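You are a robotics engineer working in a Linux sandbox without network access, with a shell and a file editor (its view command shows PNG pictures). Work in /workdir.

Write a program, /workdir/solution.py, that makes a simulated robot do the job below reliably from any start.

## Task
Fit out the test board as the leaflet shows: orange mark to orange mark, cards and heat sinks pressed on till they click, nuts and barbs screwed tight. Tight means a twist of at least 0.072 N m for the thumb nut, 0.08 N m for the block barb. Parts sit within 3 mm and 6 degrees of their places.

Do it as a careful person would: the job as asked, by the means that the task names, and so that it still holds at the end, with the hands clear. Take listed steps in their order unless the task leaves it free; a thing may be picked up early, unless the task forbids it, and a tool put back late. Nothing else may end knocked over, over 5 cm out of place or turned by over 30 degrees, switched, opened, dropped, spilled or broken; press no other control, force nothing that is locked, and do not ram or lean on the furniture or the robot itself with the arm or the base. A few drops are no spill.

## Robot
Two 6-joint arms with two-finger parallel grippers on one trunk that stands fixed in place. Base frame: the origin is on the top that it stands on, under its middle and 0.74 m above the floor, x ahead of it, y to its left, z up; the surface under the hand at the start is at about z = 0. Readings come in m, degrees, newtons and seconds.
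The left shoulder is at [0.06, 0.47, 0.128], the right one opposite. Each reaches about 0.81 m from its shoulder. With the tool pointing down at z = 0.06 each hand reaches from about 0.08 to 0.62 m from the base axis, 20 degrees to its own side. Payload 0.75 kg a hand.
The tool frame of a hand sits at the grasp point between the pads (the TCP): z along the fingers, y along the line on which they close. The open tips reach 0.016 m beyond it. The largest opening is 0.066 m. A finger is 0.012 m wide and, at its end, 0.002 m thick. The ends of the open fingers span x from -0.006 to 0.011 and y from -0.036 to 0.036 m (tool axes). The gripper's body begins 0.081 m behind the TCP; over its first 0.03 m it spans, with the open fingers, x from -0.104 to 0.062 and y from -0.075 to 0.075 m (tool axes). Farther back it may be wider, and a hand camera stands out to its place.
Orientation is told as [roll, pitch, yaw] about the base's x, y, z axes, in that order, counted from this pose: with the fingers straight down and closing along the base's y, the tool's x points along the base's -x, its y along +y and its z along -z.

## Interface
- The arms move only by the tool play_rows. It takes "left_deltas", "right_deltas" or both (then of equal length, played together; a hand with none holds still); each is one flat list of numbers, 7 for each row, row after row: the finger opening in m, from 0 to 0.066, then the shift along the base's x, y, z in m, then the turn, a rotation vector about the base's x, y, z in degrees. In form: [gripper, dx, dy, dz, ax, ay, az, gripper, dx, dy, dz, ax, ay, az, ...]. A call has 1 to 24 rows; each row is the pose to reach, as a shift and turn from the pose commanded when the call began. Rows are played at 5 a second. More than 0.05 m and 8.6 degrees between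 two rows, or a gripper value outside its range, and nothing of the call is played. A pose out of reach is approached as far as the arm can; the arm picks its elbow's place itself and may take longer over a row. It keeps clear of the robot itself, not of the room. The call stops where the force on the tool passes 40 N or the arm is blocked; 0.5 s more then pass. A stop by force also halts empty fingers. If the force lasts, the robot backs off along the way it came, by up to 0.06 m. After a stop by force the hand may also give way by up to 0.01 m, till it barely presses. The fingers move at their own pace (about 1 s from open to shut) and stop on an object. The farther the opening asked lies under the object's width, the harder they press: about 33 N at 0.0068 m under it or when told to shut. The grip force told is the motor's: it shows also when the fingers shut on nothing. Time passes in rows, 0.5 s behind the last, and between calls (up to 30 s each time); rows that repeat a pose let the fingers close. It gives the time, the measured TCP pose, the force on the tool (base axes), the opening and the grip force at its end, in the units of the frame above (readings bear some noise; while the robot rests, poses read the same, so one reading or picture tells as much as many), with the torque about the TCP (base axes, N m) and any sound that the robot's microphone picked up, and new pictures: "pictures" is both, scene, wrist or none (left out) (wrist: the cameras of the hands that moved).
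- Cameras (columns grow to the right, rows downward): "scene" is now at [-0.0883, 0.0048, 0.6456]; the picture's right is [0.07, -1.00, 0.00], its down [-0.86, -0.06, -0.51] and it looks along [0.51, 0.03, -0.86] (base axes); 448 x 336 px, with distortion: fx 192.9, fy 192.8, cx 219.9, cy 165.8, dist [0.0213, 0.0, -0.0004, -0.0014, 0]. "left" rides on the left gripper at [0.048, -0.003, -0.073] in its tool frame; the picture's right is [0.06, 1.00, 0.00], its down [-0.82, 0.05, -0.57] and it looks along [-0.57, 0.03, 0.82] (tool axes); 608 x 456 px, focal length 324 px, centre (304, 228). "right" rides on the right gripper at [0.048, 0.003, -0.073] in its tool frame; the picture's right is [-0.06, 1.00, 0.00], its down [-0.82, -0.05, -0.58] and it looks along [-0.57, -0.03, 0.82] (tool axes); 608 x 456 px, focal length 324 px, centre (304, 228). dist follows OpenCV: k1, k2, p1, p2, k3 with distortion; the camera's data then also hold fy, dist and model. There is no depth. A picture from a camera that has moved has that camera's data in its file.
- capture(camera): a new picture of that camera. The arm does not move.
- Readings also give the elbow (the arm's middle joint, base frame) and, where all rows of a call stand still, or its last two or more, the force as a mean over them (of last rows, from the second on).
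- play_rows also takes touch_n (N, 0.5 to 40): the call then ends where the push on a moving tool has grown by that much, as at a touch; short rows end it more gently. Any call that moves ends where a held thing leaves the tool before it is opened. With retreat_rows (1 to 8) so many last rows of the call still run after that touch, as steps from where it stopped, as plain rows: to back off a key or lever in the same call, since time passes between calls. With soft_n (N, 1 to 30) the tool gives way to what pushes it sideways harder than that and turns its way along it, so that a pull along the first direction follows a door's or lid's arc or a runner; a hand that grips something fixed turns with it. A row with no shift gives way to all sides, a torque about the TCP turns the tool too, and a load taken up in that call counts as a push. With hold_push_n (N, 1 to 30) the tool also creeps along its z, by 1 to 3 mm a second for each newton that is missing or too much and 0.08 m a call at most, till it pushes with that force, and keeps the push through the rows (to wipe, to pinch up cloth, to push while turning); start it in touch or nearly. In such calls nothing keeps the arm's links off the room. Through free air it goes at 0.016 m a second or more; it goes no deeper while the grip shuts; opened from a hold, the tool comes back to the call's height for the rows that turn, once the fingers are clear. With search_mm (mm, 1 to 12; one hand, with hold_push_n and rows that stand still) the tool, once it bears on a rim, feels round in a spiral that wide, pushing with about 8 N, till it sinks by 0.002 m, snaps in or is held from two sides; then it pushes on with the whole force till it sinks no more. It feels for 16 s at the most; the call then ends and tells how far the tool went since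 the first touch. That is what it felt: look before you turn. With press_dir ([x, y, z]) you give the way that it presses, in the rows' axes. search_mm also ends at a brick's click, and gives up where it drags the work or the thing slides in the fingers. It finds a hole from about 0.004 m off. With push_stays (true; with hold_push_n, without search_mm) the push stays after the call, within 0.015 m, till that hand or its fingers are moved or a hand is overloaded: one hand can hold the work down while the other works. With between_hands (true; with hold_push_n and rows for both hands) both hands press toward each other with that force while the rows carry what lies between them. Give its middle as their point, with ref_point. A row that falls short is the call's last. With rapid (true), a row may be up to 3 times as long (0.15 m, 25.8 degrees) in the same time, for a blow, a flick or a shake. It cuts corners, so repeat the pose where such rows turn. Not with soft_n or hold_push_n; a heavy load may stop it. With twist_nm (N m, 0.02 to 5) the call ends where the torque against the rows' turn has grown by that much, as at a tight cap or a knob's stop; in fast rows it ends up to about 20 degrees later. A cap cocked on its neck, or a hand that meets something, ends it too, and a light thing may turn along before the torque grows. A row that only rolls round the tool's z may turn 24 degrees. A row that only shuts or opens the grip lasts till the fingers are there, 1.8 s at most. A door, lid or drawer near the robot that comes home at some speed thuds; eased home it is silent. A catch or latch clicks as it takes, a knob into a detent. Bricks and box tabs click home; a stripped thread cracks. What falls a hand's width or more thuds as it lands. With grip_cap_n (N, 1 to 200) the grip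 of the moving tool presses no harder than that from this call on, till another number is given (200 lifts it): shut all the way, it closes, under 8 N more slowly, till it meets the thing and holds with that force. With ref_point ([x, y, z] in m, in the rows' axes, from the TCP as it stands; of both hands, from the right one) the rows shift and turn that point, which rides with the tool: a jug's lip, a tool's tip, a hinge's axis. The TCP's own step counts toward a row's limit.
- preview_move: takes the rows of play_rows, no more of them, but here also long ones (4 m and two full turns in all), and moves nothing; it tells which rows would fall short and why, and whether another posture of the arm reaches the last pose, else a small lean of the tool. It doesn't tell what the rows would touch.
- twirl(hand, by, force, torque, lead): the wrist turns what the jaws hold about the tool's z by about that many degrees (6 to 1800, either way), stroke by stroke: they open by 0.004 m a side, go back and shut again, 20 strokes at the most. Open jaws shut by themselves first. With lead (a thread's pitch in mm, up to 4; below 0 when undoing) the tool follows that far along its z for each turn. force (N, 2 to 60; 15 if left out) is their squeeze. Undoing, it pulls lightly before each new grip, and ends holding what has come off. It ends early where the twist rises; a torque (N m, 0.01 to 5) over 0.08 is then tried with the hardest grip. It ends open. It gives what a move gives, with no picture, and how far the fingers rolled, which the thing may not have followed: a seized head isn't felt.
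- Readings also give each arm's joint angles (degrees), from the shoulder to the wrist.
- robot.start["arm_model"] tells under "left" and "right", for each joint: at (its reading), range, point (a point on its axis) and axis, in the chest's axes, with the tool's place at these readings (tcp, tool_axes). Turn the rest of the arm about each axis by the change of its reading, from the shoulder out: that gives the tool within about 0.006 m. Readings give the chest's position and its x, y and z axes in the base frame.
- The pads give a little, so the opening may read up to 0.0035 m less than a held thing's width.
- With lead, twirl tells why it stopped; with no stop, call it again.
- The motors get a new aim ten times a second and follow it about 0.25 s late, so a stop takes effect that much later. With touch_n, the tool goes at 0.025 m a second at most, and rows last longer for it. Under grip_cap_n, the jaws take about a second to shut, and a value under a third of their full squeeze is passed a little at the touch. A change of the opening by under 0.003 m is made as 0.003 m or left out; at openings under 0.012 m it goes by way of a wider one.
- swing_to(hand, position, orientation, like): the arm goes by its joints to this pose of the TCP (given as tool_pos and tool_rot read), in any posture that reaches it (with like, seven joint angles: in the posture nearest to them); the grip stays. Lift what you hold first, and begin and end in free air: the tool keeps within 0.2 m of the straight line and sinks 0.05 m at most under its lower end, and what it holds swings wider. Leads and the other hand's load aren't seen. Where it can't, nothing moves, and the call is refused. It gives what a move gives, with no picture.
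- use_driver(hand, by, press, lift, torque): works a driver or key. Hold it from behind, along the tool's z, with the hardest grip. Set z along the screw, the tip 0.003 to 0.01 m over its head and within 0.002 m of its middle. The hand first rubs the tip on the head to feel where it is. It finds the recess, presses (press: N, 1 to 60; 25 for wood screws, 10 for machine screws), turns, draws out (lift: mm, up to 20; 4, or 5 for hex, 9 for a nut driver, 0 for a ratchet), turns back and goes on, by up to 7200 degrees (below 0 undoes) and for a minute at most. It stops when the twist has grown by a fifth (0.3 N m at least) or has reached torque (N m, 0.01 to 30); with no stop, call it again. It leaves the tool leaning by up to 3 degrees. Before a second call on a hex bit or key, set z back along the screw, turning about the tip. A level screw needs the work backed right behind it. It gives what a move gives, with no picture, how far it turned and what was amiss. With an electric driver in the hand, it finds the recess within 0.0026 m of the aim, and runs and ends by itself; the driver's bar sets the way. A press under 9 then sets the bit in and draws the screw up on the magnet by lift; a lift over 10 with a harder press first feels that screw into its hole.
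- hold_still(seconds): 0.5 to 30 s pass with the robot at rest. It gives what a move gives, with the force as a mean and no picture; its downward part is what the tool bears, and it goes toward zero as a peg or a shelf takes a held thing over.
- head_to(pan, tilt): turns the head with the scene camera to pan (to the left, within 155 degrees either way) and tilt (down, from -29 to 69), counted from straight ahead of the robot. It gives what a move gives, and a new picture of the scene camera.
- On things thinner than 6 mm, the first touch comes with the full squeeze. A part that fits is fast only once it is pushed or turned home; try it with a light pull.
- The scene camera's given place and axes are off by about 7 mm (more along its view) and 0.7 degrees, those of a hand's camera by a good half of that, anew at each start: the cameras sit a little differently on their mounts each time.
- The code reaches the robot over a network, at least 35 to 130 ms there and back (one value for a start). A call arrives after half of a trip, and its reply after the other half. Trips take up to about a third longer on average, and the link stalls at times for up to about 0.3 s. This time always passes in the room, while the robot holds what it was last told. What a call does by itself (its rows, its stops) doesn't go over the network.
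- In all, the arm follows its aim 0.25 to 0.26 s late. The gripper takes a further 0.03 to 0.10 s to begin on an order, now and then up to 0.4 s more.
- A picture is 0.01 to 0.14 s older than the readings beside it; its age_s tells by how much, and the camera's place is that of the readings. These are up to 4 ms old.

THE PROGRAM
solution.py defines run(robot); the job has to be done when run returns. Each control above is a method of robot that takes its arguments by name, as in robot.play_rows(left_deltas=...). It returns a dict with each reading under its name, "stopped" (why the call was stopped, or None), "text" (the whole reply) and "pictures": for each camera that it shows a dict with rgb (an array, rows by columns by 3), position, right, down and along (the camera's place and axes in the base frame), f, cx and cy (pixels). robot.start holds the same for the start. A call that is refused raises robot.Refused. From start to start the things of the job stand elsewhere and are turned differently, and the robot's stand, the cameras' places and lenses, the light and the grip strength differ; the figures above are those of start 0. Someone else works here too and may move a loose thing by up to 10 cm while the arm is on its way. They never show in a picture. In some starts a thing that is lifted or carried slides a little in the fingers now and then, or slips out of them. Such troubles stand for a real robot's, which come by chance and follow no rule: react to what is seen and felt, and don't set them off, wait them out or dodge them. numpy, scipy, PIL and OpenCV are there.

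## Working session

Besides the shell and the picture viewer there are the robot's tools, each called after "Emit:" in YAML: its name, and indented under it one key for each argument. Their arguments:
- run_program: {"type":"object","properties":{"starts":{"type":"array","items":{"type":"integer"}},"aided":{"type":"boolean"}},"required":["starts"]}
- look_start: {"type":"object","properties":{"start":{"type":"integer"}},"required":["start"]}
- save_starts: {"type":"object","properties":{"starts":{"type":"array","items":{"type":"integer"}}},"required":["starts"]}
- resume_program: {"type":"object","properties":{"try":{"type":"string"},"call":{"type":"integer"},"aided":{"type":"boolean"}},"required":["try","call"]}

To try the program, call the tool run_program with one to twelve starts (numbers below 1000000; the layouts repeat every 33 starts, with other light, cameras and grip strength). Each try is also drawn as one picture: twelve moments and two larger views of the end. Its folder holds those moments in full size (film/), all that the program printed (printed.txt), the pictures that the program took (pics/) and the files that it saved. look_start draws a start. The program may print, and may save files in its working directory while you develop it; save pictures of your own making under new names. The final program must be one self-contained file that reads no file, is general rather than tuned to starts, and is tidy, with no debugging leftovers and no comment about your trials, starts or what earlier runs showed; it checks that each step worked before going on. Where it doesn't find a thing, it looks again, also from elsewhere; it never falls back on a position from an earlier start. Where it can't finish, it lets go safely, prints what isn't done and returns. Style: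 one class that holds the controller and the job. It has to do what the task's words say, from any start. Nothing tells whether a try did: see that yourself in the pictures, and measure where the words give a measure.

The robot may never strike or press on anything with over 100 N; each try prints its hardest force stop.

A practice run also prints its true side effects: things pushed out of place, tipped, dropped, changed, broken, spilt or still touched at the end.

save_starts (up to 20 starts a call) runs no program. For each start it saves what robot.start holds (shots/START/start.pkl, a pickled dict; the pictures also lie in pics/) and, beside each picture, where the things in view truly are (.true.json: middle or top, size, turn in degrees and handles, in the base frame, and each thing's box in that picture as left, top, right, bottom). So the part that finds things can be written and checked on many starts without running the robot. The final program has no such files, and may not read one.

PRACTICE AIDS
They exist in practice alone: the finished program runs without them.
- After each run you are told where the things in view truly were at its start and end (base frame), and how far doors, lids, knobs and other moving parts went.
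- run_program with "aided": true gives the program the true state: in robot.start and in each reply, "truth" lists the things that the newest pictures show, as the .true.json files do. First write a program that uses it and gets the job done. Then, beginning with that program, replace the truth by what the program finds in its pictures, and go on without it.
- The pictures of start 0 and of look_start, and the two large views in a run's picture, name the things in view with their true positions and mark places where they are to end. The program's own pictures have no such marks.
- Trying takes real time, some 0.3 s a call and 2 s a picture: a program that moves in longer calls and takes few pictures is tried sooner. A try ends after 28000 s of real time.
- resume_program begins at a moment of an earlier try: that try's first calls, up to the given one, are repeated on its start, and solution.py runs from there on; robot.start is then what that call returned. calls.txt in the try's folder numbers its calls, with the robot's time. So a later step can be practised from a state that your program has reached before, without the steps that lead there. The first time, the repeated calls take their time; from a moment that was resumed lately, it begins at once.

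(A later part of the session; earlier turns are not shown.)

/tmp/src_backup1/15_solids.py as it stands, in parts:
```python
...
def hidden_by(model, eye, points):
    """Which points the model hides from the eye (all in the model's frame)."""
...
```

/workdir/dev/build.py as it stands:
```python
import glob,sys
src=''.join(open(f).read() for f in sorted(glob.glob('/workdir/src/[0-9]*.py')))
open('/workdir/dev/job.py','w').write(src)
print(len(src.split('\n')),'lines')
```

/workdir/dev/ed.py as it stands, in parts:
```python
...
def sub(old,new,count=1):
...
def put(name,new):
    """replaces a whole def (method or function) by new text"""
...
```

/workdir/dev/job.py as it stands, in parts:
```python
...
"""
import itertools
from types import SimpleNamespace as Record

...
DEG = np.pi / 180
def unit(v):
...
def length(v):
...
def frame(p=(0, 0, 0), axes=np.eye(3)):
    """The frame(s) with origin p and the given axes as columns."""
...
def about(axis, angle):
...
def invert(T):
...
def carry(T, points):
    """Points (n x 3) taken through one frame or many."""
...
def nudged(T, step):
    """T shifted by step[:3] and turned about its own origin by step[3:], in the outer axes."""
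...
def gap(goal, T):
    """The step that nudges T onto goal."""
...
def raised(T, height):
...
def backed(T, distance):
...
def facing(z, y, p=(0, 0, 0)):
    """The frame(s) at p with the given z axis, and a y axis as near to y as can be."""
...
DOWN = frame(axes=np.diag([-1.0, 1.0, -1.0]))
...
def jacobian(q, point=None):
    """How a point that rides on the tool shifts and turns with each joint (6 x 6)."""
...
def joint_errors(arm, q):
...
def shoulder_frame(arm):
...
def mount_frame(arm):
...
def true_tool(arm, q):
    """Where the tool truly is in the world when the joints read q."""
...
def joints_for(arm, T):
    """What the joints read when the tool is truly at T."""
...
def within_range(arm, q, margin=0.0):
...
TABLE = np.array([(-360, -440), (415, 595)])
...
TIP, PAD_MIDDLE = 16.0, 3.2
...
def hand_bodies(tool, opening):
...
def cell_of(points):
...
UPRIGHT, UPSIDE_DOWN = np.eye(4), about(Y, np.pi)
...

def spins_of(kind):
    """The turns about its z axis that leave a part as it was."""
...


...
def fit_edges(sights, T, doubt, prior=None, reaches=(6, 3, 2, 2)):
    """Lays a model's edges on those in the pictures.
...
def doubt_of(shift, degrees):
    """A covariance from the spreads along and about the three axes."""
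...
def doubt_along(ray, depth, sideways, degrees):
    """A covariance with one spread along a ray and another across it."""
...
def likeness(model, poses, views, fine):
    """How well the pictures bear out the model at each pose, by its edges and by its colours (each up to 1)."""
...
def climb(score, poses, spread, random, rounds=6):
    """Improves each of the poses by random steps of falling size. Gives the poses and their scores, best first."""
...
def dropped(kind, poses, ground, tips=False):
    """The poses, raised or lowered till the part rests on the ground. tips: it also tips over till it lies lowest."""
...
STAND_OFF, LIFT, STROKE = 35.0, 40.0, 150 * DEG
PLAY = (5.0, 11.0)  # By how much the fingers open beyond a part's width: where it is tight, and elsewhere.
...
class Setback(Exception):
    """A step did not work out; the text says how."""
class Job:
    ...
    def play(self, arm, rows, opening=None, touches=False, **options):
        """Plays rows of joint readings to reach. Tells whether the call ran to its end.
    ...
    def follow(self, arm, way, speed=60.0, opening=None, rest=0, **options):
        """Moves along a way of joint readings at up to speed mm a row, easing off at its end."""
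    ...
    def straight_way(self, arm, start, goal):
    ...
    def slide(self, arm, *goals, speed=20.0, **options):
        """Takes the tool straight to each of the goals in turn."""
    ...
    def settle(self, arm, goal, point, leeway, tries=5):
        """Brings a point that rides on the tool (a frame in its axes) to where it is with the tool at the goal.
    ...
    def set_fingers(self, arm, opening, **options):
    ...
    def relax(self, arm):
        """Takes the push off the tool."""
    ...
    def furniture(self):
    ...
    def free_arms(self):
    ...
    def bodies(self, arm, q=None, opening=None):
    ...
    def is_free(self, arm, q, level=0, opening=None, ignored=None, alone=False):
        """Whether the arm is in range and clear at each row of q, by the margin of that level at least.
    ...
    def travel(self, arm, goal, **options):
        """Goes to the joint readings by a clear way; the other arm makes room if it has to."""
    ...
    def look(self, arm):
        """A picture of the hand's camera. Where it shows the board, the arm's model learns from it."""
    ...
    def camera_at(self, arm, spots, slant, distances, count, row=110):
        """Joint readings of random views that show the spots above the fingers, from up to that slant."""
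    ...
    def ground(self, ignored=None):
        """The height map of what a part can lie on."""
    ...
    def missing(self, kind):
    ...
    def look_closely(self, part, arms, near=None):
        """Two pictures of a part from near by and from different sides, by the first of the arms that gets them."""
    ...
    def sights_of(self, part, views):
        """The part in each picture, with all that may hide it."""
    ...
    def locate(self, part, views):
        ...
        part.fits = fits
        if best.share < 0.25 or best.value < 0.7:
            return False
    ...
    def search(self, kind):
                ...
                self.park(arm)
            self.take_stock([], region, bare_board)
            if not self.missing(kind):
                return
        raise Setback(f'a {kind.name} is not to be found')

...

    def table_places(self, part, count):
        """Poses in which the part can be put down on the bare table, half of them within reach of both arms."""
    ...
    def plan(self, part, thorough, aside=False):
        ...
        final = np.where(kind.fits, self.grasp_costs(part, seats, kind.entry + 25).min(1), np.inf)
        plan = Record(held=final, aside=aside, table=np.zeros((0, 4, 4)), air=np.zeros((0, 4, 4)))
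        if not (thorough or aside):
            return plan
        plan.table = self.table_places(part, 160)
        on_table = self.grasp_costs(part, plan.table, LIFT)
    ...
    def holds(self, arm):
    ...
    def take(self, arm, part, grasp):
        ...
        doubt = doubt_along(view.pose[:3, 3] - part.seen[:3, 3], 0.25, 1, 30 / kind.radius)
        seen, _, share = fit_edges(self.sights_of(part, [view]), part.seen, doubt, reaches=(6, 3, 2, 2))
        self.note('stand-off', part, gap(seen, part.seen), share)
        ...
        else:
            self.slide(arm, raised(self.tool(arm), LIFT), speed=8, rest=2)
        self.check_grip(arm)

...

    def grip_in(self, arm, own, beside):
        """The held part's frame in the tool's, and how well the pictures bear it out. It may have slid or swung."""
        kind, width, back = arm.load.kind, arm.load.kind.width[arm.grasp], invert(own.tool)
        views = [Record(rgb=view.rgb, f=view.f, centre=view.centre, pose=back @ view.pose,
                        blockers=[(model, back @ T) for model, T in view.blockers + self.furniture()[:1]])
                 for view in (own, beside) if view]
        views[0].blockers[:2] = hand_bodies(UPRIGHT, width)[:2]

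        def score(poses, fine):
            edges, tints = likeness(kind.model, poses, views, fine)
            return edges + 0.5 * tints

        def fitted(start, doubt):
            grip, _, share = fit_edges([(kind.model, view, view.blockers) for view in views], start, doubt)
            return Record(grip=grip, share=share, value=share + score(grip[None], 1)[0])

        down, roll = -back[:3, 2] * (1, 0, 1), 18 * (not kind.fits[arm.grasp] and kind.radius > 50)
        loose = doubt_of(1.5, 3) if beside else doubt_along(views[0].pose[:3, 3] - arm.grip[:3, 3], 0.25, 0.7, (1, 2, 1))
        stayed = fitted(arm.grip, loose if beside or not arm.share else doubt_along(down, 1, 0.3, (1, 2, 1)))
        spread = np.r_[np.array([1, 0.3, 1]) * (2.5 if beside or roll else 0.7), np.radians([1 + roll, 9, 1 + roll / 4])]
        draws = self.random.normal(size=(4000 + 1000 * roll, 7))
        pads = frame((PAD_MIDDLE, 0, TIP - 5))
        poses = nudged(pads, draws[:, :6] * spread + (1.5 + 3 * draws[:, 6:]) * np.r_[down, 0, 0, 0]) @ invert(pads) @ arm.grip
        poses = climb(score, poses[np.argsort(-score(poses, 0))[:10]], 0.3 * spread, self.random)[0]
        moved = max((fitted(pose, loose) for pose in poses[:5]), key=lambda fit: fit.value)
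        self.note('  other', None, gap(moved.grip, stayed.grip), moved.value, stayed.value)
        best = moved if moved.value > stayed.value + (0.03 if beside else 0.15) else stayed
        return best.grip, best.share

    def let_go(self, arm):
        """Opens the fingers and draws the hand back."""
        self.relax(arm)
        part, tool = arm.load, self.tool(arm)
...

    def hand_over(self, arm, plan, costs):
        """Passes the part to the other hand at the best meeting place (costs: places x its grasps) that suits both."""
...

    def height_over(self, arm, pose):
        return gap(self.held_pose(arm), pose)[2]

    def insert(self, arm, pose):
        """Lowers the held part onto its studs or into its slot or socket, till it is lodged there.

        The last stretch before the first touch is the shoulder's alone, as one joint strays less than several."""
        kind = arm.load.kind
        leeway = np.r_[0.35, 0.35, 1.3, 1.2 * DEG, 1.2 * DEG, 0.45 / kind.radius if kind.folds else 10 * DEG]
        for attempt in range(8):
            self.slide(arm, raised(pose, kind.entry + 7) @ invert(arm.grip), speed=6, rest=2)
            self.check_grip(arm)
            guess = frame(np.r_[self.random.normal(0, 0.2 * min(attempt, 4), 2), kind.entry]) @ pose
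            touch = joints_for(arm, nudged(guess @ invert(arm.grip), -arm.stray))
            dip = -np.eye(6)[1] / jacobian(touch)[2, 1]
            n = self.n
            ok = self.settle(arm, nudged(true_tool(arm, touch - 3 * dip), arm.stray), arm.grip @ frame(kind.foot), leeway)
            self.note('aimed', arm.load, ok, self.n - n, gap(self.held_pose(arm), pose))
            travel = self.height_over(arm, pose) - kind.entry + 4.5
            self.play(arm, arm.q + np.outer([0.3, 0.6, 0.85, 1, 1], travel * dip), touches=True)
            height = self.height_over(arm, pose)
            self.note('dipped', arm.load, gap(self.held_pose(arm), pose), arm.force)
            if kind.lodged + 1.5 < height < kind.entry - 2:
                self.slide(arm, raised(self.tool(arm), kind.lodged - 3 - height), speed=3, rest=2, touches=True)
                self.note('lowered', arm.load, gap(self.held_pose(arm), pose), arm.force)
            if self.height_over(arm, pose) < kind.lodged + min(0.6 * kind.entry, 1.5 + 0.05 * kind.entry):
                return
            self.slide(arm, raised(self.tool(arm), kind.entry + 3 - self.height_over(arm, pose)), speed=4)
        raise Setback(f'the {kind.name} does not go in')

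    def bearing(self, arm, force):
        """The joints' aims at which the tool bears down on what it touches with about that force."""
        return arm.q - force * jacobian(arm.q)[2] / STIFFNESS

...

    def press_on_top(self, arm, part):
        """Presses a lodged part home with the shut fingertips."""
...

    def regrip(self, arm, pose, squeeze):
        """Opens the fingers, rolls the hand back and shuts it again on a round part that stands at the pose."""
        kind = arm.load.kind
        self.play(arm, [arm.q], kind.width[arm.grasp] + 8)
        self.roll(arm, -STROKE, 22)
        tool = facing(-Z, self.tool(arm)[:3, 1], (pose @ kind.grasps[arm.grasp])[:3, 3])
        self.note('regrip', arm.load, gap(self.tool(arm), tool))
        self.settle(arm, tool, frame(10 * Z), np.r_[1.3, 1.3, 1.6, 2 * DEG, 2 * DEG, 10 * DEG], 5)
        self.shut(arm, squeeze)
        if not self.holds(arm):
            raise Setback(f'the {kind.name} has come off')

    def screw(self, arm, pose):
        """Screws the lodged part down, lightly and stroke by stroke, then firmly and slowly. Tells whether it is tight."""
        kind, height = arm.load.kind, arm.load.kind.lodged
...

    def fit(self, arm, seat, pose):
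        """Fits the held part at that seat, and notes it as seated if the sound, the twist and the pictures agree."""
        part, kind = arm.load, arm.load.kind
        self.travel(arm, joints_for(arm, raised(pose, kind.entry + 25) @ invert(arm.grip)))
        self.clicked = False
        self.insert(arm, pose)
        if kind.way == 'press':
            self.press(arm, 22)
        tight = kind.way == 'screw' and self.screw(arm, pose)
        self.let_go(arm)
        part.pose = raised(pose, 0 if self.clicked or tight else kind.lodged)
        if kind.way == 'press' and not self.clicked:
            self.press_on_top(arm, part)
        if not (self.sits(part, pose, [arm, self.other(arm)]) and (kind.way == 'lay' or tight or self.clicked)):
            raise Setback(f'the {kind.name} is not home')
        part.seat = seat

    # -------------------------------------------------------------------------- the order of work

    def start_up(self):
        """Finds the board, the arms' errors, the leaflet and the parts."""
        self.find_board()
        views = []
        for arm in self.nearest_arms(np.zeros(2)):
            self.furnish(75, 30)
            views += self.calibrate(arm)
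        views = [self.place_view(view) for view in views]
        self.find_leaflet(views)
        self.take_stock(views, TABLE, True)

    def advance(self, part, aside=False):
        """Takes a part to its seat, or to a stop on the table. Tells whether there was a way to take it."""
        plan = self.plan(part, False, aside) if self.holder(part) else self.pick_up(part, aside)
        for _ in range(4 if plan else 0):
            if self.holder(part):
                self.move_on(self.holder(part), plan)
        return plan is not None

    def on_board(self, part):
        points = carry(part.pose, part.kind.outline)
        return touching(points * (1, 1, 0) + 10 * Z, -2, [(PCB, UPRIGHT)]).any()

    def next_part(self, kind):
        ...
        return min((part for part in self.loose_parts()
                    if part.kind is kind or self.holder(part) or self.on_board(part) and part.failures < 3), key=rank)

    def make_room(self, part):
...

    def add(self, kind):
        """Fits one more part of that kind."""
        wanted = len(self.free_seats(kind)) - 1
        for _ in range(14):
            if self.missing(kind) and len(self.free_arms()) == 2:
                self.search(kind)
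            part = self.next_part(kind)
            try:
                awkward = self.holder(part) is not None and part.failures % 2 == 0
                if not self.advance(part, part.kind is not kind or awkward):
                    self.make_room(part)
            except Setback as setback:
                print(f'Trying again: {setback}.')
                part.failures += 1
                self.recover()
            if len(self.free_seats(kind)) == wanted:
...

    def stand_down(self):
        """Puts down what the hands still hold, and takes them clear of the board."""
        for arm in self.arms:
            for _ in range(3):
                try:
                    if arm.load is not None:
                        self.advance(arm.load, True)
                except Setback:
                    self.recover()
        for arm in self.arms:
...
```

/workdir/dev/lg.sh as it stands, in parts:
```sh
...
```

```bash
cd /workdir && grep -h "stopped:" runs/02[0-4]*/out.txt | sed -e 's/^ *[0-9]* //' -e 's/[0-9.]\+/N/g' | cut -c1-330 | sort | uniq -c | sort -rn | head -12; grep -h -B3 -A6 "tighten" runs/022*/out.txt | cut -c1-200 | head -50
```

```text
      5 play_rows stopped in row N (right hand): the torque grew by the amount asked; the commanded pose is now the measured one | stopped: stopped in row N (right hand): the torque grew by the amount asked; the commanded pose is now the measured one
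      3 play_rows the right tool went since the first touch: [-N, -N, -N]|stopped in row N (right hand): it sank and bears again, or is held from two sides; the commanded pose is now the measured one | stopped: stopped in row N (right hand): it sank and bears again, or is held from two sides; the commanded pose is now the measured one
      3 play_rows stopped in row N (right hand): the force on the tool changed by as much as was asked; the commanded pose now lies on the row's line, as far along as the tool got | stopped: stopped in row N (right hand): the force on the tool changed by as much as was asked; the commanded pose now lies on the row's line, as far along a
      2 play_rows the left tool went since the first touch: [-N, -N, -N]|stopped in row N (left hand): it sank and bears again, or is held from two sides; the commanded pose is now the measured one | stopped: stopped in row N (left hand): it sank and bears again, or is held from two sides; the commanded pose is now the measured one
      1 play_rows the right tool went since the first touch: [N, -N, -N]|stopped in row N (right hand): it sank and bears again, or is held from two sides; the commanded pose is now the measured one | stopped: stopped in row N (right hand): it sank and bears again, or is held from two sides; the commanded pose is now the measured one
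      1 play_rows the right tool went since the first touch: [-N, -N, -N]|heard: snap|stopped in row N (right hand): it sank and bears again, or is held from two sides; the commanded pose is now the measured one | stopped: stopped in row N (right hand): it sank and bears again, or is held from two sides; the commanded pose is now the me
      1 play_rows the left tool went since the first touch: [N, -N, -N]|stopped in row N (left hand): it sank and bears again, or is held from two sides; the commanded pose is now the measured one | stopped: stopped in row N (left hand): it sank and bears again, or is held from two sides; the commanded pose is now the measured one
      1 play_rows the left tool went since the first touch: [-N, N, N]|stopped in row N (left hand): it sank and bears again, or is held from two sides; the commanded pose is now the measured one | stopped: stopped in row N (left hand): it sank and bears again, or is held from two sides; the commanded pose is now the measured one
      1 play_rows the left tool went since the first touch: [-N, N, -N]|stopped in row N (left hand): it sank and bears again, or is held from two sides; the commanded pose is now the measured one | stopped: stopped in row N (left hand): it sank and bears again, or is held from two sides; the commanded pose is now the measured one
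      1 play_rows stopped in row N (right hand): the held thing left the tool; the commanded pose is now the measured one | stopped: stopped in row N (right hand): the held thing left the tool; the commanded pose is now the measured one
      1 play_rows stopped in row N (left hand): the held thing left the tool; the commanded pose is now the measured one | stopped: stopped in row N (left hand): the held thing left the tool; the commanded pose is now the measured one
      1 play_rows stopped in row N (left hand): the arm was blocked (hand on something outside); the commanded pose is now the measured one | stopped: stopped in row N (left hand): the arm was blocked (hand on something outside); the commanded pose is now the measured one
 551 stroke False 117.22 -0.18 [-0.1  0.1 -0. ] [-2.2 -1.7  0.8] 16.40  
 553 regrip [1.4 3.8 19.5 | 0.5 1.7 0.0]  
     561 play_rows stopped in row 3 (right hand): the held thing left the tool; the commanded pose is now the measured one | stopped: stopped in row 3 (right hand): the held thing left the tool; the c
 561 tighten True 7.91 [ 0.  -0.1  0. ] [ 1.3  1.6 -2. ] 0.00  
 571 verified [-0.2 -0.3 0.3 | -1.1 2.8 0.0] 0.59 proud 0.29 thumb nut at [ 43.8 -40.3  55. ] up [0.01 0.05 1.  ] true [ 44. -40.  55.] yaw 161.0 tilt 0 
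LEFT [('long heat sink', 1), ('square heat sink', 1), ('narrow heat sink', 1), ('mounting spring', 3), ('thumb nut', 3), ('block barb', 2), ('memory stick', 4), ('graphics card', 1)]
saved state.pkl 572 calls 1425 s real 123.7 s cpu, t 924.1
```

```bash
cd /workdir && f=$(grep -l tighten runs/022*/out.txt); echo $f; dev/lg.sh $(basename $(dirname $f)) | tail -48; cat dev/mv.py; python3 dev/mv.py $(basename $(dirname $f)) 548 563; sed -n 545,565p $(dirname $f)/calls.txt | cut -c1-260
```

```text
runs/022_start0/out.txt
 379 doubtful False thumb nut at [165. 451.3 11. ] up [1. 0.01 0.07] true [-110. 22. 8.] yaw 87.0 tilt 90 0.49 0.47 0.42
 383 doubtful False thumb nut at [ 153.4 -130.6 14.5] up [ 1. -0.02 0.02] true [-110. 22. 8.] yaw 87.0 tilt 90 0.51 0.50 0.36
 383 doubtful False thumb nut at [-349. 569.6 9.6] up [-0.9 -0.06 -0.44] true [-110. 22. 8.] yaw 87.0 tilt 90 0.04 0.04 0.04
 387 doubtful False block barb at [ -46.7 -206. 14.8] up [ 0.97 -0.2 -0.11] true [ 14. -299. 14.] yaw -47.0 tilt 90 0.29 0.38 0.26
 391 doubtful False block barb at [ -55.4 -317.8 24.8] up [-0.15 -0.11 0.98] true [ 14. -299. 14.] yaw -47.0 tilt 90 0.30 0.32 0.40
 396 doubtful False thumb nut at [-110.1 22.4 8.8] up [-1. -0. 0.] true [-110. 22. 8.] yaw 87.0 tilt 90 0.62 0.86 0.29
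 396 doubtful False mounting spring at [-363.4 569.4 5.8] up [-0.99 -0.14 0.08] true [-156. 14. 9.] yaw -166.0 tilt 0 0.04 0.04 0.04
 448 doubtful True thumb nut at [-110.1 22.5 8.8] up [-1. -0. -0.] true [-110. 22. 8.] yaw 87.0 tilt 90 0.66 0.77 0.38
 453 examined 0.46 [0 0 -0.1 | 0 0 0] 4.50 right 191 thumb nut at [-166.7 -122.9 8. ] up [-0. 0.01 1. ] true [-167. -123. 8.] yaw 3.0 tilt 0 0.54 0.98 0.39
 take thumb nut right 191 lean 20 w 17.6 fits False
 456 stand-off [0 0.4 -0.2 | 0.1 0 -0.1] 0.82 
 458 arrived [-0.3 -0.7 -0.1 | -0.1 0 0] 
 458 settled [-0.3 -0.7 -0.1 | -0.1 0 0] 
 460 closed -1.20 32.90 
 462 grip [0 0 0.5 | -0.1 4.9 -0.3] 0.55 [-0.1 0 0.5 | -0.1 4.9 -0.3] 
 464 grip [-0.1 0.1 0.4 | -0.1 0.9 -0.1] 0.50 [-0.1 0.1 0.9 | -0.2 5.8 -0.4] 
 466 put [0.4 1.7 -0.3 | 0.4 0.1 -0.1] 
 475 examined 0.53 [0 0 0.2 | 0 0 0] 0.00 right 5 thumb nut at [ 132.3 -219.9 8. ] up [0.01 0. 1. ] true [ 133. -220. 8.] yaw 23.0 tilt 0 0.56 1.05 0.37
 take thumb nut right 5 lean 0 w 17.6 fits True
 478 stand-off [0.1 0 -0.2 | -2.7 0.2 0.2] 0.50 
 480 arrived [1.4 1.2 -0.3 | 0.3 -0.1 0.2] 
 483 settled [0 -0.1 0.5 | 0.1 0.2 0] 
 485 closed -0.90 33.60 
 487 grip [0.4 0 0.4 | 0.2 3.9 -0.1] 0.49 [0.5 0 -0.1 | 0.2 4.0 -0.1] 
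 490 grip [-0.5 0.1 0.1 | 0.9 -1.9 -0.1] 0.47 [0 0.1 0 | 1.1 2.1 -0.1] 
 502 aimed False 12 [1.1 1.2 11.3 | 0.5 -0.2 1.2] 
 503 dipped [0.5 -0.1 4.9 | -0.3 0.3 1.1] [-3.8 -6. 1. ] 
 506 stroke True 286.14 3.54 [-0. -0. 0.] [1.3 1.4 2.4] 16.10 
 508 regrip [1.8 2.1 3.3 | -1.6 1.9 0] 
 512 stroke True 299.00 2.96 [-0. 0. 0.] [2.2 3.1 6.3] 16.40 
 514 regrip [0.4 -2.1 0.2 | 0.1 0.6 0] 
 518 stroke True 299.83 2.38 [ 0.1 -0.1 0. ] [-3.9 -6.7 -2.8] 17.40 
 520 regrip [0.7 0 3.3 | 0.5 0.5 0] 
 524 stroke True 299.70 1.80 [0.2 0. 0. ] [-1.6 -2. -0.1] 16.10 
 526 regrip [0.8 1.0 1.9 | 0.5 0.8 0] 
 532 stroke True 299.55 1.21 [-0.2 0.1 0. ] [0.6 0.3 0.3] 17.40 
 534 regrip [1.6 1.6 2.6 | 0.8 0.8 0] 
 538 stroke True 299.03 0.63 [-0.1 0.1 0. ] [1.4 2.6 0.5] 16.10 
 540 regrip [1.5 1.4 2.4 | 0.3 -0.3 0] 
 544 stroke True 299.03 0.05 [0.1 0. 0.1] [-0.8 -2.6 -0.1] 17.00 
 546 regrip [1.2 0.6 3.8 | 0.2 0.1 0] 
 551 play_rows stopped in row 8 (right hand): the torque grew by the amount asked
 551 stroke False 117.22 -0.18 [-0.1 0.1 -0. ] [-2.2 -1.7 0.8] 16.40 
 553 regrip [1.4 3.8 19.5 | 0.5 1.7 0] 
 561 play_rows stopped in row 3 (right hand): the held thing left the tool
 561 tighten True 7.91 [ 0. -0.1 0. ] [ 1.3 1.6 -2. ] 0.00 
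 571 verified [-0.2 -0.3 0.3 | -1.1 2.8 0] 0.59 proud 0.29 thumb nut at [ 43.8 -40.3 55. ] up [0.01 0.05 1. ] true [ 44. -40. 55.] yaw 161.0 tilt 0 
LEFT [('long heat sink', 1), ('square heat sink', 1), ('narrow heat sink', 1), ('mounting spring', 3), ('thumb nut', 3), ('block barb', 2), ('memory stick', 4), ('graphics card', 1)]
import sys; sys.path.insert(0,'/workdir/dev')
from tools import *
st=pickle.load(open(f'/workdir/runs/{sys.argv[1]}/state.pkl','rb')); a,b=int(sys.argv[2]),int(sys.argv[3])
for n,name,q0,l0,rows,q1,l1,F,ok,o in st['moves']:
    if a<=n<=b: print(n,len(rows),'want',((rows[-1]-q0)/DEG).round(2),'got',((q1-q0)/DEG).round(2),'aim-q',((l1-q1)/DEG).round(2),'dz %.1f'%(forward(q1)[2,3]-forward(q0)[2,3]),F[:3],ok,{k:v for k,v in o.items() if v})
548 3 want [ 0.    0.37  0.    0.    0.   -0.18] got [ 0.02  0.34 -0.05 -0.07 -0.03  0.02] aim-q [-0.03 -1.44 -0.11  0.17 -0.26  0.01] dz -3.0 [-0.7 -0.1 -0.7] True {}
549 1 want [0. 0. 0. 0. 0. 0.] got [ 0.    0.03 -0.07 -0.09  0.1   0.02] aim-q [-0.03 -1.47 -0.04  0.26 -0.36 -0.  ] dz 0.1 [-1.9 -3.5  0.1] True {'grip_cap_n': 12, 'touches': True}
550 1 want [0. 0. 0. 0. 0. 0.] got [0. 0. 0. 0. 0. 0.] aim-q [-0.03 -1.47 -0.04  0.26 -0.36 -0.  ] dz 0.0 [-1.7 -3.8  0.8] True {'touches': True}
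551 14 want [  0.     0.     0.     0.     0.   299.58] got [ -0.14  -0.01   0.03   0.01   0.56 117.22] aim-q [0. 0. 0. 0. 0. 0.] dz 0.0 [-2.2 -1.7  0.8] False {'rapid': True, 'twist_nm': 0.06}
552 1 want [0. 0. 0. 0. 0. 0.] got [ 0.05 -0.27 -0.01 -0.03 -0.78 -0.29] aim-q [-0.06 -1.19 -0.15  0.14  0.5   0.46] dz 2.5 [ 3.9  5.9 -0.4] True {}
553 6 want [   0.      0.      0.      0.      0.   -117.36] got [  -0.35    0.37   -3.82    1.66    3.77 -118.14] aim-q [ 0.34 -1.83  3.66 -1.55 -4.06  0.83] dz 16.9 [-4.4 -7.3 -1.1] True {'rapid': True}
554 3 want [ 0.52 -0.    3.73 -1.72 -3.24  0.  ] got [ 0.13  0.36 -0.25 -0.3   0.67 -0.52] aim-q [ 0.39 -1.82  3.82 -1.32 -4.2   0.79] dz -2.2 [-4.2 -6.7 -0.5] True {}
555 3 want [ 0.39 -1.42  5.88 -1.41 -5.79  1.12] got [ 0.01  0.02  1.2   0.01 -1.72  0.34] aim-q [ 0.45 -2.88  4.62 -1.41 -4.46  1.05] dz -6.5 [3.4 4.8 0.4] True {}
556 3 want [ 0.39 -1.32  4.47 -1.43 -3.99  0.82] got [-0.   -0.01  0.16 -0.01 -0.36 -0.03] aim-q [ 0.54 -2.85  4.36 -1.51 -4.11  1.22] dz -0.7 [3.8 6.2 0.4] True {}
557 3 want [ 0.39 -1.29  4.3  -1.42 -3.62  0.86] got [ 0.18 -0.09  0.11 -0.26  0.1   0.3 ] aim-q [ 0.43 -2.85  4.34 -1.36 -4.3   1.03] dz 0.2 [-2.1 -3.7 -2.5] True {}
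558 3 want [ 0.   -1.2   4.19 -0.63 -3.71  0.45] got [-0.18 -0.12  0.35  0.46 -0.27  0.16] aim-q [ 0.44 -2.82  4.08 -1.38 -4.12  0.85] dz -0.5 [-1.7 -2.7 -1.9] True {}
559 1 want [0. 0. 0. 0. 0. 0.] got [-0.36 -0.   -0.09 -0.    0.39 -0.63] aim-q [ 0.8  -2.82  4.17 -1.38 -4.51  1.48] dz 0.5 [-2.  -5.7 -0.1] True {'grip_cap_n': 200, 'touches': True}
560 1 want [0. 0. 0. 0. 0. 0.] got [ 0.    0.    0.01  0.   -0.02 -0.  ] aim-q [ 0.8  -2.83  4.16 -1.38 -4.49  1.48] dz -0.1 [-3.2 -6.3  0.1] True {'touches': True}
561 24 want [ 0.  0.  0.  0.  0. 70.] got [-0.36  1.38 -3.5   1.07  2.89  7.91] aim-q [0. 0. 0. 0. 0. 0.] dz 5.6 [ 1.3  1.6 -2. ] False {'twist_nm': 0.1152}
562 2 want [0. 0. 0. 0. 0. 0.] got [ 0.03 -1.04  0.8  -0.43 -1.24  0.47] aim-q [ 0.23 -0.84 -0.46  0.06  0.46  0.16] dz 5.4 [7.7 8.7 0.7] True {}
563 1 want [0. 0. 0. 0. 0. 0.] got [-0.   -0.12  0.17  0.16 -0.17 -0.02] aim-q [ 0.24 -0.72 -0.63 -0.1   0.63  0.18] dz 0.3 [ 3.5  4.5 -1.5] True {'touches': True}
545 887.8 s play_rows
546 891.2 s play_rows
547 892.4 s play_rows
548 893.5 s play_rows
549 894.9 s play_rows
550 895.6 s play_rows
551 898.0 s play_rows
552 898.8 s play_rows
553 900.6 s play_rows
554 901.8 s play_rows
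555 903.0 s play_rows
556 904.2 s play_rows
557 905.4 s play_rows
558 906.5 s play_rows
559 907.5 s play_rows
560 908.2 s play_rows
561 909.5 s play_rows
562 910.5 s play_rows
563 911.6 s play_rows
564 912.6 s play_rows
565 914.4 s play_rows
```

```bash
cd /workdir/dev && cp -r ../src ../src_bak2 && cat > /tmp/p1.py <<'EOF'
from ed import *
put('check_grip','''
    def call_witness(self, arm):
        """Has the other hand's camera face a large flat part that the arm holds. Gives that arm if it got there."""
        other, kind, pose, now = self.other(arm), arm.load.kind, self.held_pose(arm), arm.q
        if other.load is not None or not len(kind.homes):
            return None
        q = self.camera_at(other, pose[:3, 3], 1.6, (180, 270), 2000, 130)
        for arm.q in joints_for(arm, np.array([raised(self.tool(arm), height) for height in (-35, 0, 25)])):
            q = q[within_range(other, q, 2 * DEG) & self.is_free(other, q, 4, 66)]
        arm.q, eyes = now, (true_tool(other, q) @ mount_frame(other))[:, :3, 3]
        hidden = sum(hidden_by(model, carry(invert(T), eyes), carry(invert(T), pose[None, :3, 3]).repeat(len(q), 0))
                     for model, T in self.bodies(arm)[2:])
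        rays = eyes - pose[:3, 3]
        costs = (hidden + length(rays) / 400 + 0.1 * np.abs(q - other.q).max(1)
                 - np.abs(unit(rays) @ pose[:3, np.argmin(kind.half)]))
        return next((other for goal in q[np.argsort(costs)[:4]] if self.reaches(other, goal)), None)

    def check_grip(self, arm, witness=None):
        """Finds where the part lies in the hand, from the hand's own picture and that of a witness."""
        own, beside = self.look(arm), witness and self.look(witness)
        if not self.holds(arm):
            raise Setback(f'the {arm.load.kind.name} has slipped out')
        grip, share = self.grip_in(arm, own, beside)
        self.note('grip', arm.load, gap(grip, arm.grip), share, gap(grip, invert(arm.load.kind.grasps[arm.grasp])), bool(beside))
        arm.grip, arm.share = grip, share
''')
put('grip_in','''
    def grip_in(self, arm, own, beside):
        """The held part's frame in the tool's, and how well the pictures bear it out. It may have slid or swung."""
        kind, width, back = arm.load.kind, arm.load.kind.width[arm.grasp], invert(own.tool)
        views = [Record(rgb=view.rgb, f=view.f, centre=view.centre, pose=back @ view.pose,
                        blockers=[(model, back @ T) for model, T in view.blockers + self.furniture()[:1]])
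                 for view in (own, beside) if view]
        views[0].blockers[:2] = hand_bodies(UPRIGHT, width)[:2]

        def score(poses, fine):
            edges, tints = likeness(kind.model, poses, views, fine)
            return edges + 0.5 * tints

        def fitted(start, doubt):
            grip, _, share = fit_edges([(kind.model, view, view.blockers) for view in views], start, doubt)
            return Record(grip=grip, share=share, value=share + score(grip[None], 1)[0])

        down, roll = -back[:3, 2] * (1, 0, 1), 18 * bool(beside and not kind.fits[arm.grasp])
        loose = doubt_of(1.5, 3) if beside else doubt_along(views[0].pose[:3, 3] - arm.grip[:3, 3], 0.25, 0.7, (1, 2, 1))
        best = fitted(arm.grip, loose if beside or not arm.share else doubt_along(down, 1, 0.3, (1, 2, 1)))
        if beside or not len(kind.homes):
            spread = np.r_[np.array([1, 0.3, 1]) * (2.5 if beside else 0.7), np.radians([1 + roll, 9, 1 + roll / 4])]
            draws, pads = self.random.normal(size=(4000 + 2000 * roll, 7)), frame((PAD_MIDDLE, 0, TIP - 5))
            steps = draws[:, :6] * spread + (1.5 + 3 * draws[:, 6:]) * np.r_[down, 0, 0, 0]
            poses = nudged(pads, steps) @ invert(pads) @ arm.grip
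            poses = climb(score, poses[np.argsort(-score(poses, 0))[:10]], 0.3 * spread, self.random)[0]
            moved = max((fitted(pose, loose) for pose in poses[:5]), key=lambda fit: fit.value)
            self.note('  other', None, gap(moved.grip, best.grip), moved.value, best.value, moved.share, best.share)
            if moved.value > best.value + 0.04 and (beside or moved.share > 1.15 * best.share + 0.04):
                best = moved
        return best.grip, best.share
''')
put('visit','''
    def reaches(self, arm, q):
        """Takes the open hand there. Tells whether a way led there."""
        try:
            self.travel(arm, q, rest=2)
        except Setback:
            return False
        if arm.width < 64:
            self.set_fingers(arm, 66)
        return True

    def visit(self, arm, q):
        return self.look(arm) if self.reaches(arm, q) else None
''')
put('hand_over','''
    def can_pass(self, arm, pose, grasp):
        """Whether the other hand can take the held part at that pose with that grasp, and this one draw back then."""
        part, taker, now, clear = arm.load, self.other(arm), arm.q, True
        given, taken = pose @ invert(arm.grip), pose @ part.kind.grasps[grasp]
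        for arm.q in joints_for(arm, np.array([backed(given, STAND_OFF), given])):
            clear &= self.is_free(taker, joints_for(taker, np.array([taken, backed(taken, STAND_OFF)])), 0,
                                  part.kind.width[grasp] + PLAY[1], part).all()
        arm.q = now
        return clear

    def hand_over(self, arm, places, costs):
        """Takes the part to the best meeting place (costs: places x the other hand's grasps) that suits both hands.

        The other hand takes it over there, unless it has shifted too far on the way."""
        part = arm.load
        for place, grasp in np.transpose(np.unravel_index(np.argsort(costs, None)[:200], costs.shape)):
            if np.isfinite(costs[place, grasp]) and self.can_pass(arm, places[place], grasp):
                self.travel(arm, joints_for(arm, places[place] @ invert(arm.grip)), rest=2)
                self.check_grip(arm, self.call_witness(arm))
                part.pose = part.seen = self.held_pose(arm)
                part.share = 0.4
                if self.can_pass(arm, part.pose, grasp):
                    self.take(self.other(arm), part, grasp)
                return
        raise Setback(f'the hands cannot pass the {part.kind.name}')
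''')
put('move_on','''
    def move_on(self, arm, plan, direct):
        """Takes the held part to its seat if direct and if the grip allows that, else to the best stop on the way."""
        part, kind, side = arm.load, arm.load.kind, int(arm is self.arms[1])
        width, seats, to_tool = kind.width[arm.grasp], self.free_seats(kind), invert(arm.grip)
        poses = kind.seats[seats, None] @ spins_of(kind)
        costs = self.reach_costs(arm, raised(poses, 1) @ to_tool, width, part, kind.entry + 25)
        if kind.way == 'screw':
            costs += np.abs(joints_for(arm, poses @ to_tool)[..., 5] + 0.9 * STROKE)
        if direct and kind.fits[arm.grasp] and np.isfinite(costs).any():
            seat, spin = np.unravel_index(np.argmin(costs), costs.shape)
            return self.fit(arm, seats[seat], poses[seat, spin])
        plan = plan if len(plan.table) else self.plan(part, True)
        places = plan.table
        on_table = self.reach_costs(arm, places @ to_tool, width, part, LIFT) + np.minimum(plan.from_table, 20)
        if len(plan.air):
            in_air = self.reach_costs(arm, plan.air @ to_tool, width, part, 0)[:, None] + plan.from_air[1 - side]
            in_air[:, ~self.hands_agree(kind, to_tool, width)] = np.inf
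            if in_air.min() < on_table.min():
                return self.hand_over(arm, plan.air, in_air)
        if not np.isfinite(on_table).any():
            places = raised(self.table_places(part, frame(axes=(DOWN @ arm.grip)[None, :3, :3])), 4)
            on_table = self.reach_costs(arm, places @ to_tool, width, part, LIFT)
        if not np.isfinite(on_table).any():
            raise Setback(f'there is no place for the {kind.name}')
        return self.put_down(arm, places[np.argmin(on_table)])
''')
put('table_places','''
    def table_places(self, part, rests):
        """Poses in which the part can be put down on the bare table, half of them within reach of both arms."""
        kind, heights = part.kind, self.heights(part)[0]
        room = cv2.distanceTransform(np.uint8(heights <= heights.min()), cv2.DIST_L2, 3)
        spots = np.c_[self.random.uniform(*TABLE, (20000, 2)), np.zeros(20000)]
        spots = spots[room.take(cell_of(spots)) > kind.radius + 12]
        shared = np.max([length(spots - arm.shoulder[:3, 3]) for arm in self.arms], 0)
        spots = np.vstack([spots[np.argsort(shared)[:960:12]], spots[length(spots) < 420][:80]])
        rests = rests[self.random.choice(len(rests), len(spots)) * (self.random.random(len(spots)) < 0.4)]
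        poses = frame(spots) @ about(Z, self.random.uniform(0, 2 * np.pi, len(spots))) @ rests
        return raised(poses, -carry(poses, kind.model.corners)[..., 2:].min(1))
''')
sub("self.table_places(part, 160)","self.table_places(part, kind.rests)")
sub("plan = Record(held=final, aside=aside, table=","plan = Record(held=final, table=")
sub("""            self.slide(arm, raised(self.tool(arm), LIFT), speed=8, rest=2)
        self.check_grip(arm)""","""            self.slide(arm, raised(self.tool(arm), LIFT), speed=8, rest=2)
        self.check_grip(arm)""")
sub("fit_edges(self.sights_of(part, [view]), part.seen, doubt, reaches=(6, 3, 2, 2))","fit_edges(self.sights_of(part, [view]), part.seen, doubt)")
put('height_over','''
    def height_over(self, arm, pose):
        return gap(self.held_pose(arm), pose)[2]

    def dip(self, arm, pose):
        """Brings the held part down on its first touch over the pose, the last of the way by the shoulder alone."""
        kind = arm.load.kind
        touch = joints_for(arm, nudged(raised(pose, kind.entry) @ invert(arm.grip), -arm.stray))
        down = -np.eye(6)[1] / jacobian(touch)[2, 1]
        leeway = np.r_[0.7, 0.7, 2, 1.2 * DEG, 1.2 * DEG, 0.6 / kind.radius if kind.folds else 10 * DEG]
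        self.settle(arm, nudged(true_tool(arm, touch - 3 * down), arm.stray), arm.grip @ frame(kind.foot), leeway, 4)
        self.note('aimed', arm.load, gap(self.held_pose(arm), pose))
        depth = self.height_over(arm, pose) - kind.entry + 5
        self.bear(arm, arm.q + np.outer([0.3, 0.6, 0.85, 1, 1], depth * down))
        self.note('dipped', arm.load, gap(self.held_pose(arm), pose), arm.force)

    def bear(self, arm, rows):
        if not self.play(arm, rows, touches=True):
            raise Setback(self.halt)

    def feel(self, arm, pose, sunk):
        """Leads the held part's foot along a widening spiral by the wrist, bearing down lightly, till it has sunk."""
        kind, t = arm.load.kind, np.linspace(0, 1, 49)[1:]
        foot = (invert(shoulder_frame(arm)) @ self.held_pose(arm) @ frame(kind.foot))[:3, 3]
        slopes, rows = jacobian(arm.q + joint_errors(arm, arm.q), foot), np.tile(arm.q, (len(t), 1))
        spiral = (0.5 + 3 * t)[:, None] * np.c_[np.cos(12 * np.pi * t), np.sin(12 * np.pi * t), 0 * t]
        rows[:, 3:] += spiral @ np.linalg.inv(slopes[[0, 1, 5], 3:]).T
        rows[:, 1] -= 4 / slopes[2, 1]
        for stretch in np.split(rows, 4)[:kind.rounds]:
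            if self.height_over(arm, pose) > sunk:
                self.bear(arm, stretch)
                self.note('  spiral', None, gap(self.held_pose(arm), pose), arm.force)
''')
put('insert','''
    def insert(self, arm, pose):
        """Lowers the held part onto its studs or into its slot or socket, till it is lodged there."""
        part, kind, witness = arm.load, arm.load.kind, self.call_witness(arm)
        depth = kind.entry - kind.lodged
        sunk = kind.lodged + max(0.3 * depth - 0.7, depth - 3.2)
        self.check_grip(arm, witness)
        for attempt in range(6):
            if not self.is_free(arm, joints_for(arm, raised(pose, 2) @ invert(arm.grip))[None], ignored=part, alone=True)[0]:
                raise Setback(f'the {kind.name} has shifted in the fingers')
            self.slide(arm, raised(pose, kind.entry + 7) @ invert(arm.grip), speed=6, rest=2)
            self.check_grip(arm, witness)
            self.dip(arm, frame(np.r_[self.random.normal(0, 0.25 * attempt, 2), 0]) @ pose)
            self.feel(arm, pose, sunk)
            height = self.height_over(arm, pose)
            if kind.lodged + 1 < height < sunk:
                self.slide(arm, frame(-np.r_[gap(self.held_pose(arm), pose)[:2] / 2, height - kind.lodged + 3]) @ self.tool(arm),
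                           speed=3, rest=2, touches=True)
                self.note('lowered', arm.load, gap(self.held_pose(arm), pose), arm.force)
            if kind.folds and kind.entry > 4:
                self.check_grip(arm, witness)
            height = max(self.height_over(arm, pose), proud_of(kind, self.held_pose(arm), pose) - 0.025 * kind.radius)
            self.note('lodged', arm.load, height)
            if height < min(sunk + 0.5 * attempt + (not kind.rounds), kind.lodged + np.clip(0.55 * depth, 1.5, 4)):
                return
            self.slide(arm, raised(self.tool(arm), kind.entry + 9 - self.height_over(arm, pose)), speed=4, rest=2)
            self.check_grip(arm, witness)
        raise Setback(f'the {kind.name} does not go in')
''')
put('press_on_top','''
    def press_on_top(self, arm, part, axes):
        """Presses a lodged part home with the shut fingertips, with the tool's axes as given."""
        spot = carry(part.pose, np.array([np.r_[part.kind.foot[:2] / 2, part.kind.half[2]]]))[0]
        tool = frame(spot, axes) @ frame((-PAD_MIDDLE, 0, -TIP))
        self.set_fingers(arm, 0)
        self.travel(arm, joints_for(arm, raised(tool, 25)))
        self.slide(arm, raised(tool, 6), speed=8, rest=2)
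        self.look(arm)
        self.settle(arm, raised(tool, 5), frame(TIP * Z), np.r_[0.7, 0.7, 2, [3 * DEG] * 3])
        self.slide(arm, raised(tool, -3), speed=3, rest=2, touches=True)
        self.press(arm, 34)
        self.slide(arm, raised(self.tool(arm), STAND_OFF), speed=10, rest=2)
''')
put('regrip','''
    def regrip(self, arm, pose, squeeze):
        """Opens the fingers, rolls the hand back and shuts it again on a round part that stands at the pose.

        Tells whether it has got hold of it."""
        kind = arm.load.kind
        self.play(arm, [arm.q], kind.width[arm.grasp] + 8)
        self.roll(arm, -STROKE, 22)
        tool = facing(-Z, self.tool(arm)[:3, 1], (pose @ kind.grasps[arm.grasp])[:3, 3])
        self.note('regrip', arm.load, gap(self.tool(arm), tool))
        self.settle(arm, tool, frame(10 * Z), np.r_[1.3, 1.3, 1.6, 2 * DEG, 2 * DEG, 10 * DEG])
        self.shut(arm, squeeze)
        return self.holds(arm)
''')
put('screw','''
    def screw(self, arm, pose, height):
        """Screws the part down from that height, lightly and stroke by stroke, then firmly and slowly.

        Tells whether it is tight."""
        kind, lowest = arm.load.kind, height - 1.5 * arm.load.kind.pitch
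        self.shut(arm, 12)
        while height > -3.5 * kind.pitch and self.holds(arm):
            start = arm.q[5]
            free = self.roll(arm, STROKE, 22, 3 * (height > lowest), twist_nm=0.06)
            height -= kind.pitch * max(arm.q[5] - start, 1) / (2 * np.pi)
            self.note('stroke', arm.load, free, (arm.q[5] - start) / DEG, height, arm.torque, arm.force, arm.width, self.height_over(arm, pose))
            if not free and self.regrip(arm, raised(pose, max(height, 0)), 200):
                start = arm.q[5]
                free = self.roll(arm, arm.q[5] + 70 * DEG, 3, twist_nm=1.6 * kind.torque)
                self.note('tighten', arm.load, free, (arm.q[5] - start) / DEG, arm.torque, arm.force, arm.width)
                if not free and 'torque grew' in self.halt and self.holds(arm):
                    return True
            self.regrip(arm, raised(pose, max(height, 0)), 12)
        return False

    def screw_on(self, arm, part, grasp, pose, height):
        """Takes hold of a part that stands at that height over its seat, and screws it further. Tells whether it is tight."""
        tool = raised(pose, height) @ part.kind.grasps[grasp]
        self.set_fingers(arm, part.kind.width[grasp] + 8)
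        self.travel(arm, joints_for(arm, backed(tool, STAND_OFF)), rest=2)
        self.look(arm)
        self.slide(arm, backed(tool, 0.8 * STAND_OFF), backed(tool, 4), tool, speed=8, rest=2)
        arm.load, arm.grasp, arm.grip = part, grasp, invert(part.kind.grasps[grasp])
        tight = self.regrip(arm, raised(pose, height), 12) and self.screw(arm, pose, height)
        self.let_go(arm)
        return tight
''')
put('sits','''
    def height_seen(self, part, pose, arms):
        """How far new pictures show the part standing over the pose; infinite if they don't show it there."""
        kind, sights = part.kind, self.sights_of(part, self.look_closely(part, arms))
        fits = [fit_edges(sights, raised(pose, height), doubt_of((1, 1, 2), 3 if kind.folds else 1))
                for height in np.arange(0, min(kind.entry, 7) + 1, 2)]
        seen, _, share = max(fits, key=lambda fit: fit[2])
        part.pose = seen if share > 0.2 else part.pose
        self.note('verified', part, gap(seen, pose), share, 'proud', proud_of(kind, seen, pose))
        return proud_of(kind, seen, pose) if share > 0.2 and length(gap(seen, pose)[:2]) < 2.5 else np.inf
''')
put('fit','''
    def fit(self, arm, seat, pose):
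        """Fits the held part at that seat, and notes it as seated once the sound, the twist and the pictures agree."""
        part, kind, grasp = arm.load, arm.load.kind, arm.grasp
        self.travel(arm, joints_for(arm, raised(pose, kind.entry + 25) @ invert(arm.grip)), rest=2)
        self.clicked = False
        self.insert(arm, pose)
        axes = self.tool(arm)[:3, :3]
        if kind.way == 'press':
            self.press(arm, 22)
        tight = kind.way == 'screw' and self.screw(arm, pose, kind.lodged)
        self.let_go(arm)
        for attempt in range(4):
            fast = tight or kind.way == 'press' and self.clicked
            part.pose = raised(pose, 0 if fast else kind.lodged)
            height = self.height_seen(part, pose, [arm, self.other(arm)])
            flush = min(0.6 * kind.entry, 2.5) if kind.way == 'lay' else 1 if kind.way == 'press' and attempt > 1 else -9
            if (height < 3.5 or attempt and np.isinf(height)) if fast else height < flush:
                part.seat = seat
                return
            if fast or height > kind.entry or kind.way == 'lay':
                if attempt:
                    break
            elif kind.way == 'press':
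                self.press_on_top(arm, part, axes)
            else:
                tight = self.screw_on(arm, part, grasp, pose, max(height, 0))
        raise Setback(f'the {kind.name} is not home')
''')
put('advance','''
    def advance(self, part, aside=False):
        """Takes a part to its seat, or to a stop on the table. Tells whether there was a way to take it.

        A part that has twice failed to go in from one grip is gripped anew first."""
        anew = self.holder(part) is not None and part.failures % 2 == 0
        plan = self.plan(part, anew, aside) if self.holder(part) else self.pick_up(part, aside)
        for step in range(5 if plan else 0):
            if self.holder(part):
                self.move_on(self.holder(part), plan, not (aside or anew and step == 0))
        return plan is not None
''')
put('recover','''
    def recover(self, arm):
        """After a setback: notes a part that has been lost, and gets the hand clear of what is around it."""
        self.relax(arm)
        if arm.load is not None and not self.holds(arm):
            part, pose, arm.load = arm.load, self.held_pose(arm), None
            part.pose = dropped(part.kind, pose[None], self.ground(part))[0]
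        if not self.is_free(arm, arm.q[None], 2, alone=True)[0]:
            tool = self.tool(arm)
            goal = backed(tool, STAND_OFF) if arm.load is None else raised(tool, 30)
            self.follow(arm, self.straight_way(arm, tool, goal), 8, rest=2)

    def goes_through(self, step, *arguments):
        """Does a step, and recovers if that ends in a setback. Tells whether it ended without one."""
        try:
            step(*arguments)
            return True
        except Setback as setback:
            print(f'Setback: {setback}.')
        for arm in self.arms:
            with contextlib.suppress(Setback):
                self.recover(arm)
        return False

    def deal_with(self, part, kind):
        """Takes a part of that kind onward and any other out of the way, or makes room for doing so."""
        if not self.advance(part, part.kind is not kind):
            self.make_room(part)
''')
put('add','''
    def add(self, kind):
        """Fits one more part of that kind."""
        wanted = len(self.free_seats(kind)) - 1
        for _ in range(16):
            if self.missing(kind) and len(self.free_arms()) == 2:
                self.goes_through(self.search, kind)
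            part = self.next_part(kind)
            if part is None:
                raise Setback(f'a {kind.name} is not to be found')
            part.failures += not self.goes_through(self.deal_with, part, kind)
            if len(self.free_seats(kind)) == wanted:
                return
        raise Setback(f'the {kind.name} does not get fitted')
''')
sub("part.failures < 3), key=rank)","part.failures < 3),\n                   key=rank, default=None)")
put('stand_down','''
    def stand_down(self):
        """Puts down what the hands still hold, and takes them clear of the board."""
        for arm in self.arms * 3:
            if arm.load is not None:
                self.goes_through(self.advance, arm.load, True)
        for arm in self.arms:
            self.goes_through(self.park, arm)
''')
sub("""            self.take_stock([], region, bare_board)
            if not self.missing(kind):
                return
        raise Setback(f'a {kind.name} is not to be found')""","""            self.take_stock([], region, bare_board)
            if not self.missing(kind):
                return""")
sub("import itertools\n","import contextlib\nimport itertools\n")
sub('''def spins_of(kind):''','''def proud_of(kind, pose, seat):
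    """How far a part stands over its seat: a round one at its middle, any other at its highest corner."""
    rises = (carry(pose, kind.model.corners) - carry(seat, kind.model.corners))[:, 2]
    return rises.max() if kind.folds else rises.mean()


def spins_of(kind):''')
sub("if best.share < 0.25 or best.value < 0.7:","if best.share < 0.17 or best.value < 0.7:")
EOF
python3 /tmp/p1.py 2>&1 | tail -3 || true; PYTHONPATH=. python3 /tmp/p1.py; python3 build.py; sed -n 96,112p ../src/15_solids.py
```

```text
  File "/tmp/p1.py", line 1, in <module>
    from ed import *
ModuleNotFoundError: No module named 'ed'
2350 lines
def distance_to(model, points):
    """About how far the points lie outside the model; below zero, inside."""
    heights = points @ model.planes[:, :3].T + model.planes[:, 3]
    return np.maximum.reduceat(heights, model.firsts, axis=-1).min(-1)


def hidden_by(model, eye, points):
    """Which points the model hides from the eye (all in the model's frame)."""
    at_eye = model.planes[:, :3] @ eye + model.planes[:, 3] + 0.1
    at_point = points @ model.planes[:, :3].T + model.planes[:, 3] + 0.1
    crossing = at_eye / np.where(np.abs(at_eye - at_point) < 1e-9, -1e-9, at_eye - at_point)
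    entering = at_eye > at_point + 1e-9
    enter = np.maximum.reduceat(np.where(entering, crossing, 0), model.firsts, axis=1)
    leave = np.minimum.reduceat(np.where(entering, 1, crossing), model.firsts, axis=1)
    return (enter < leave).any(1)
```

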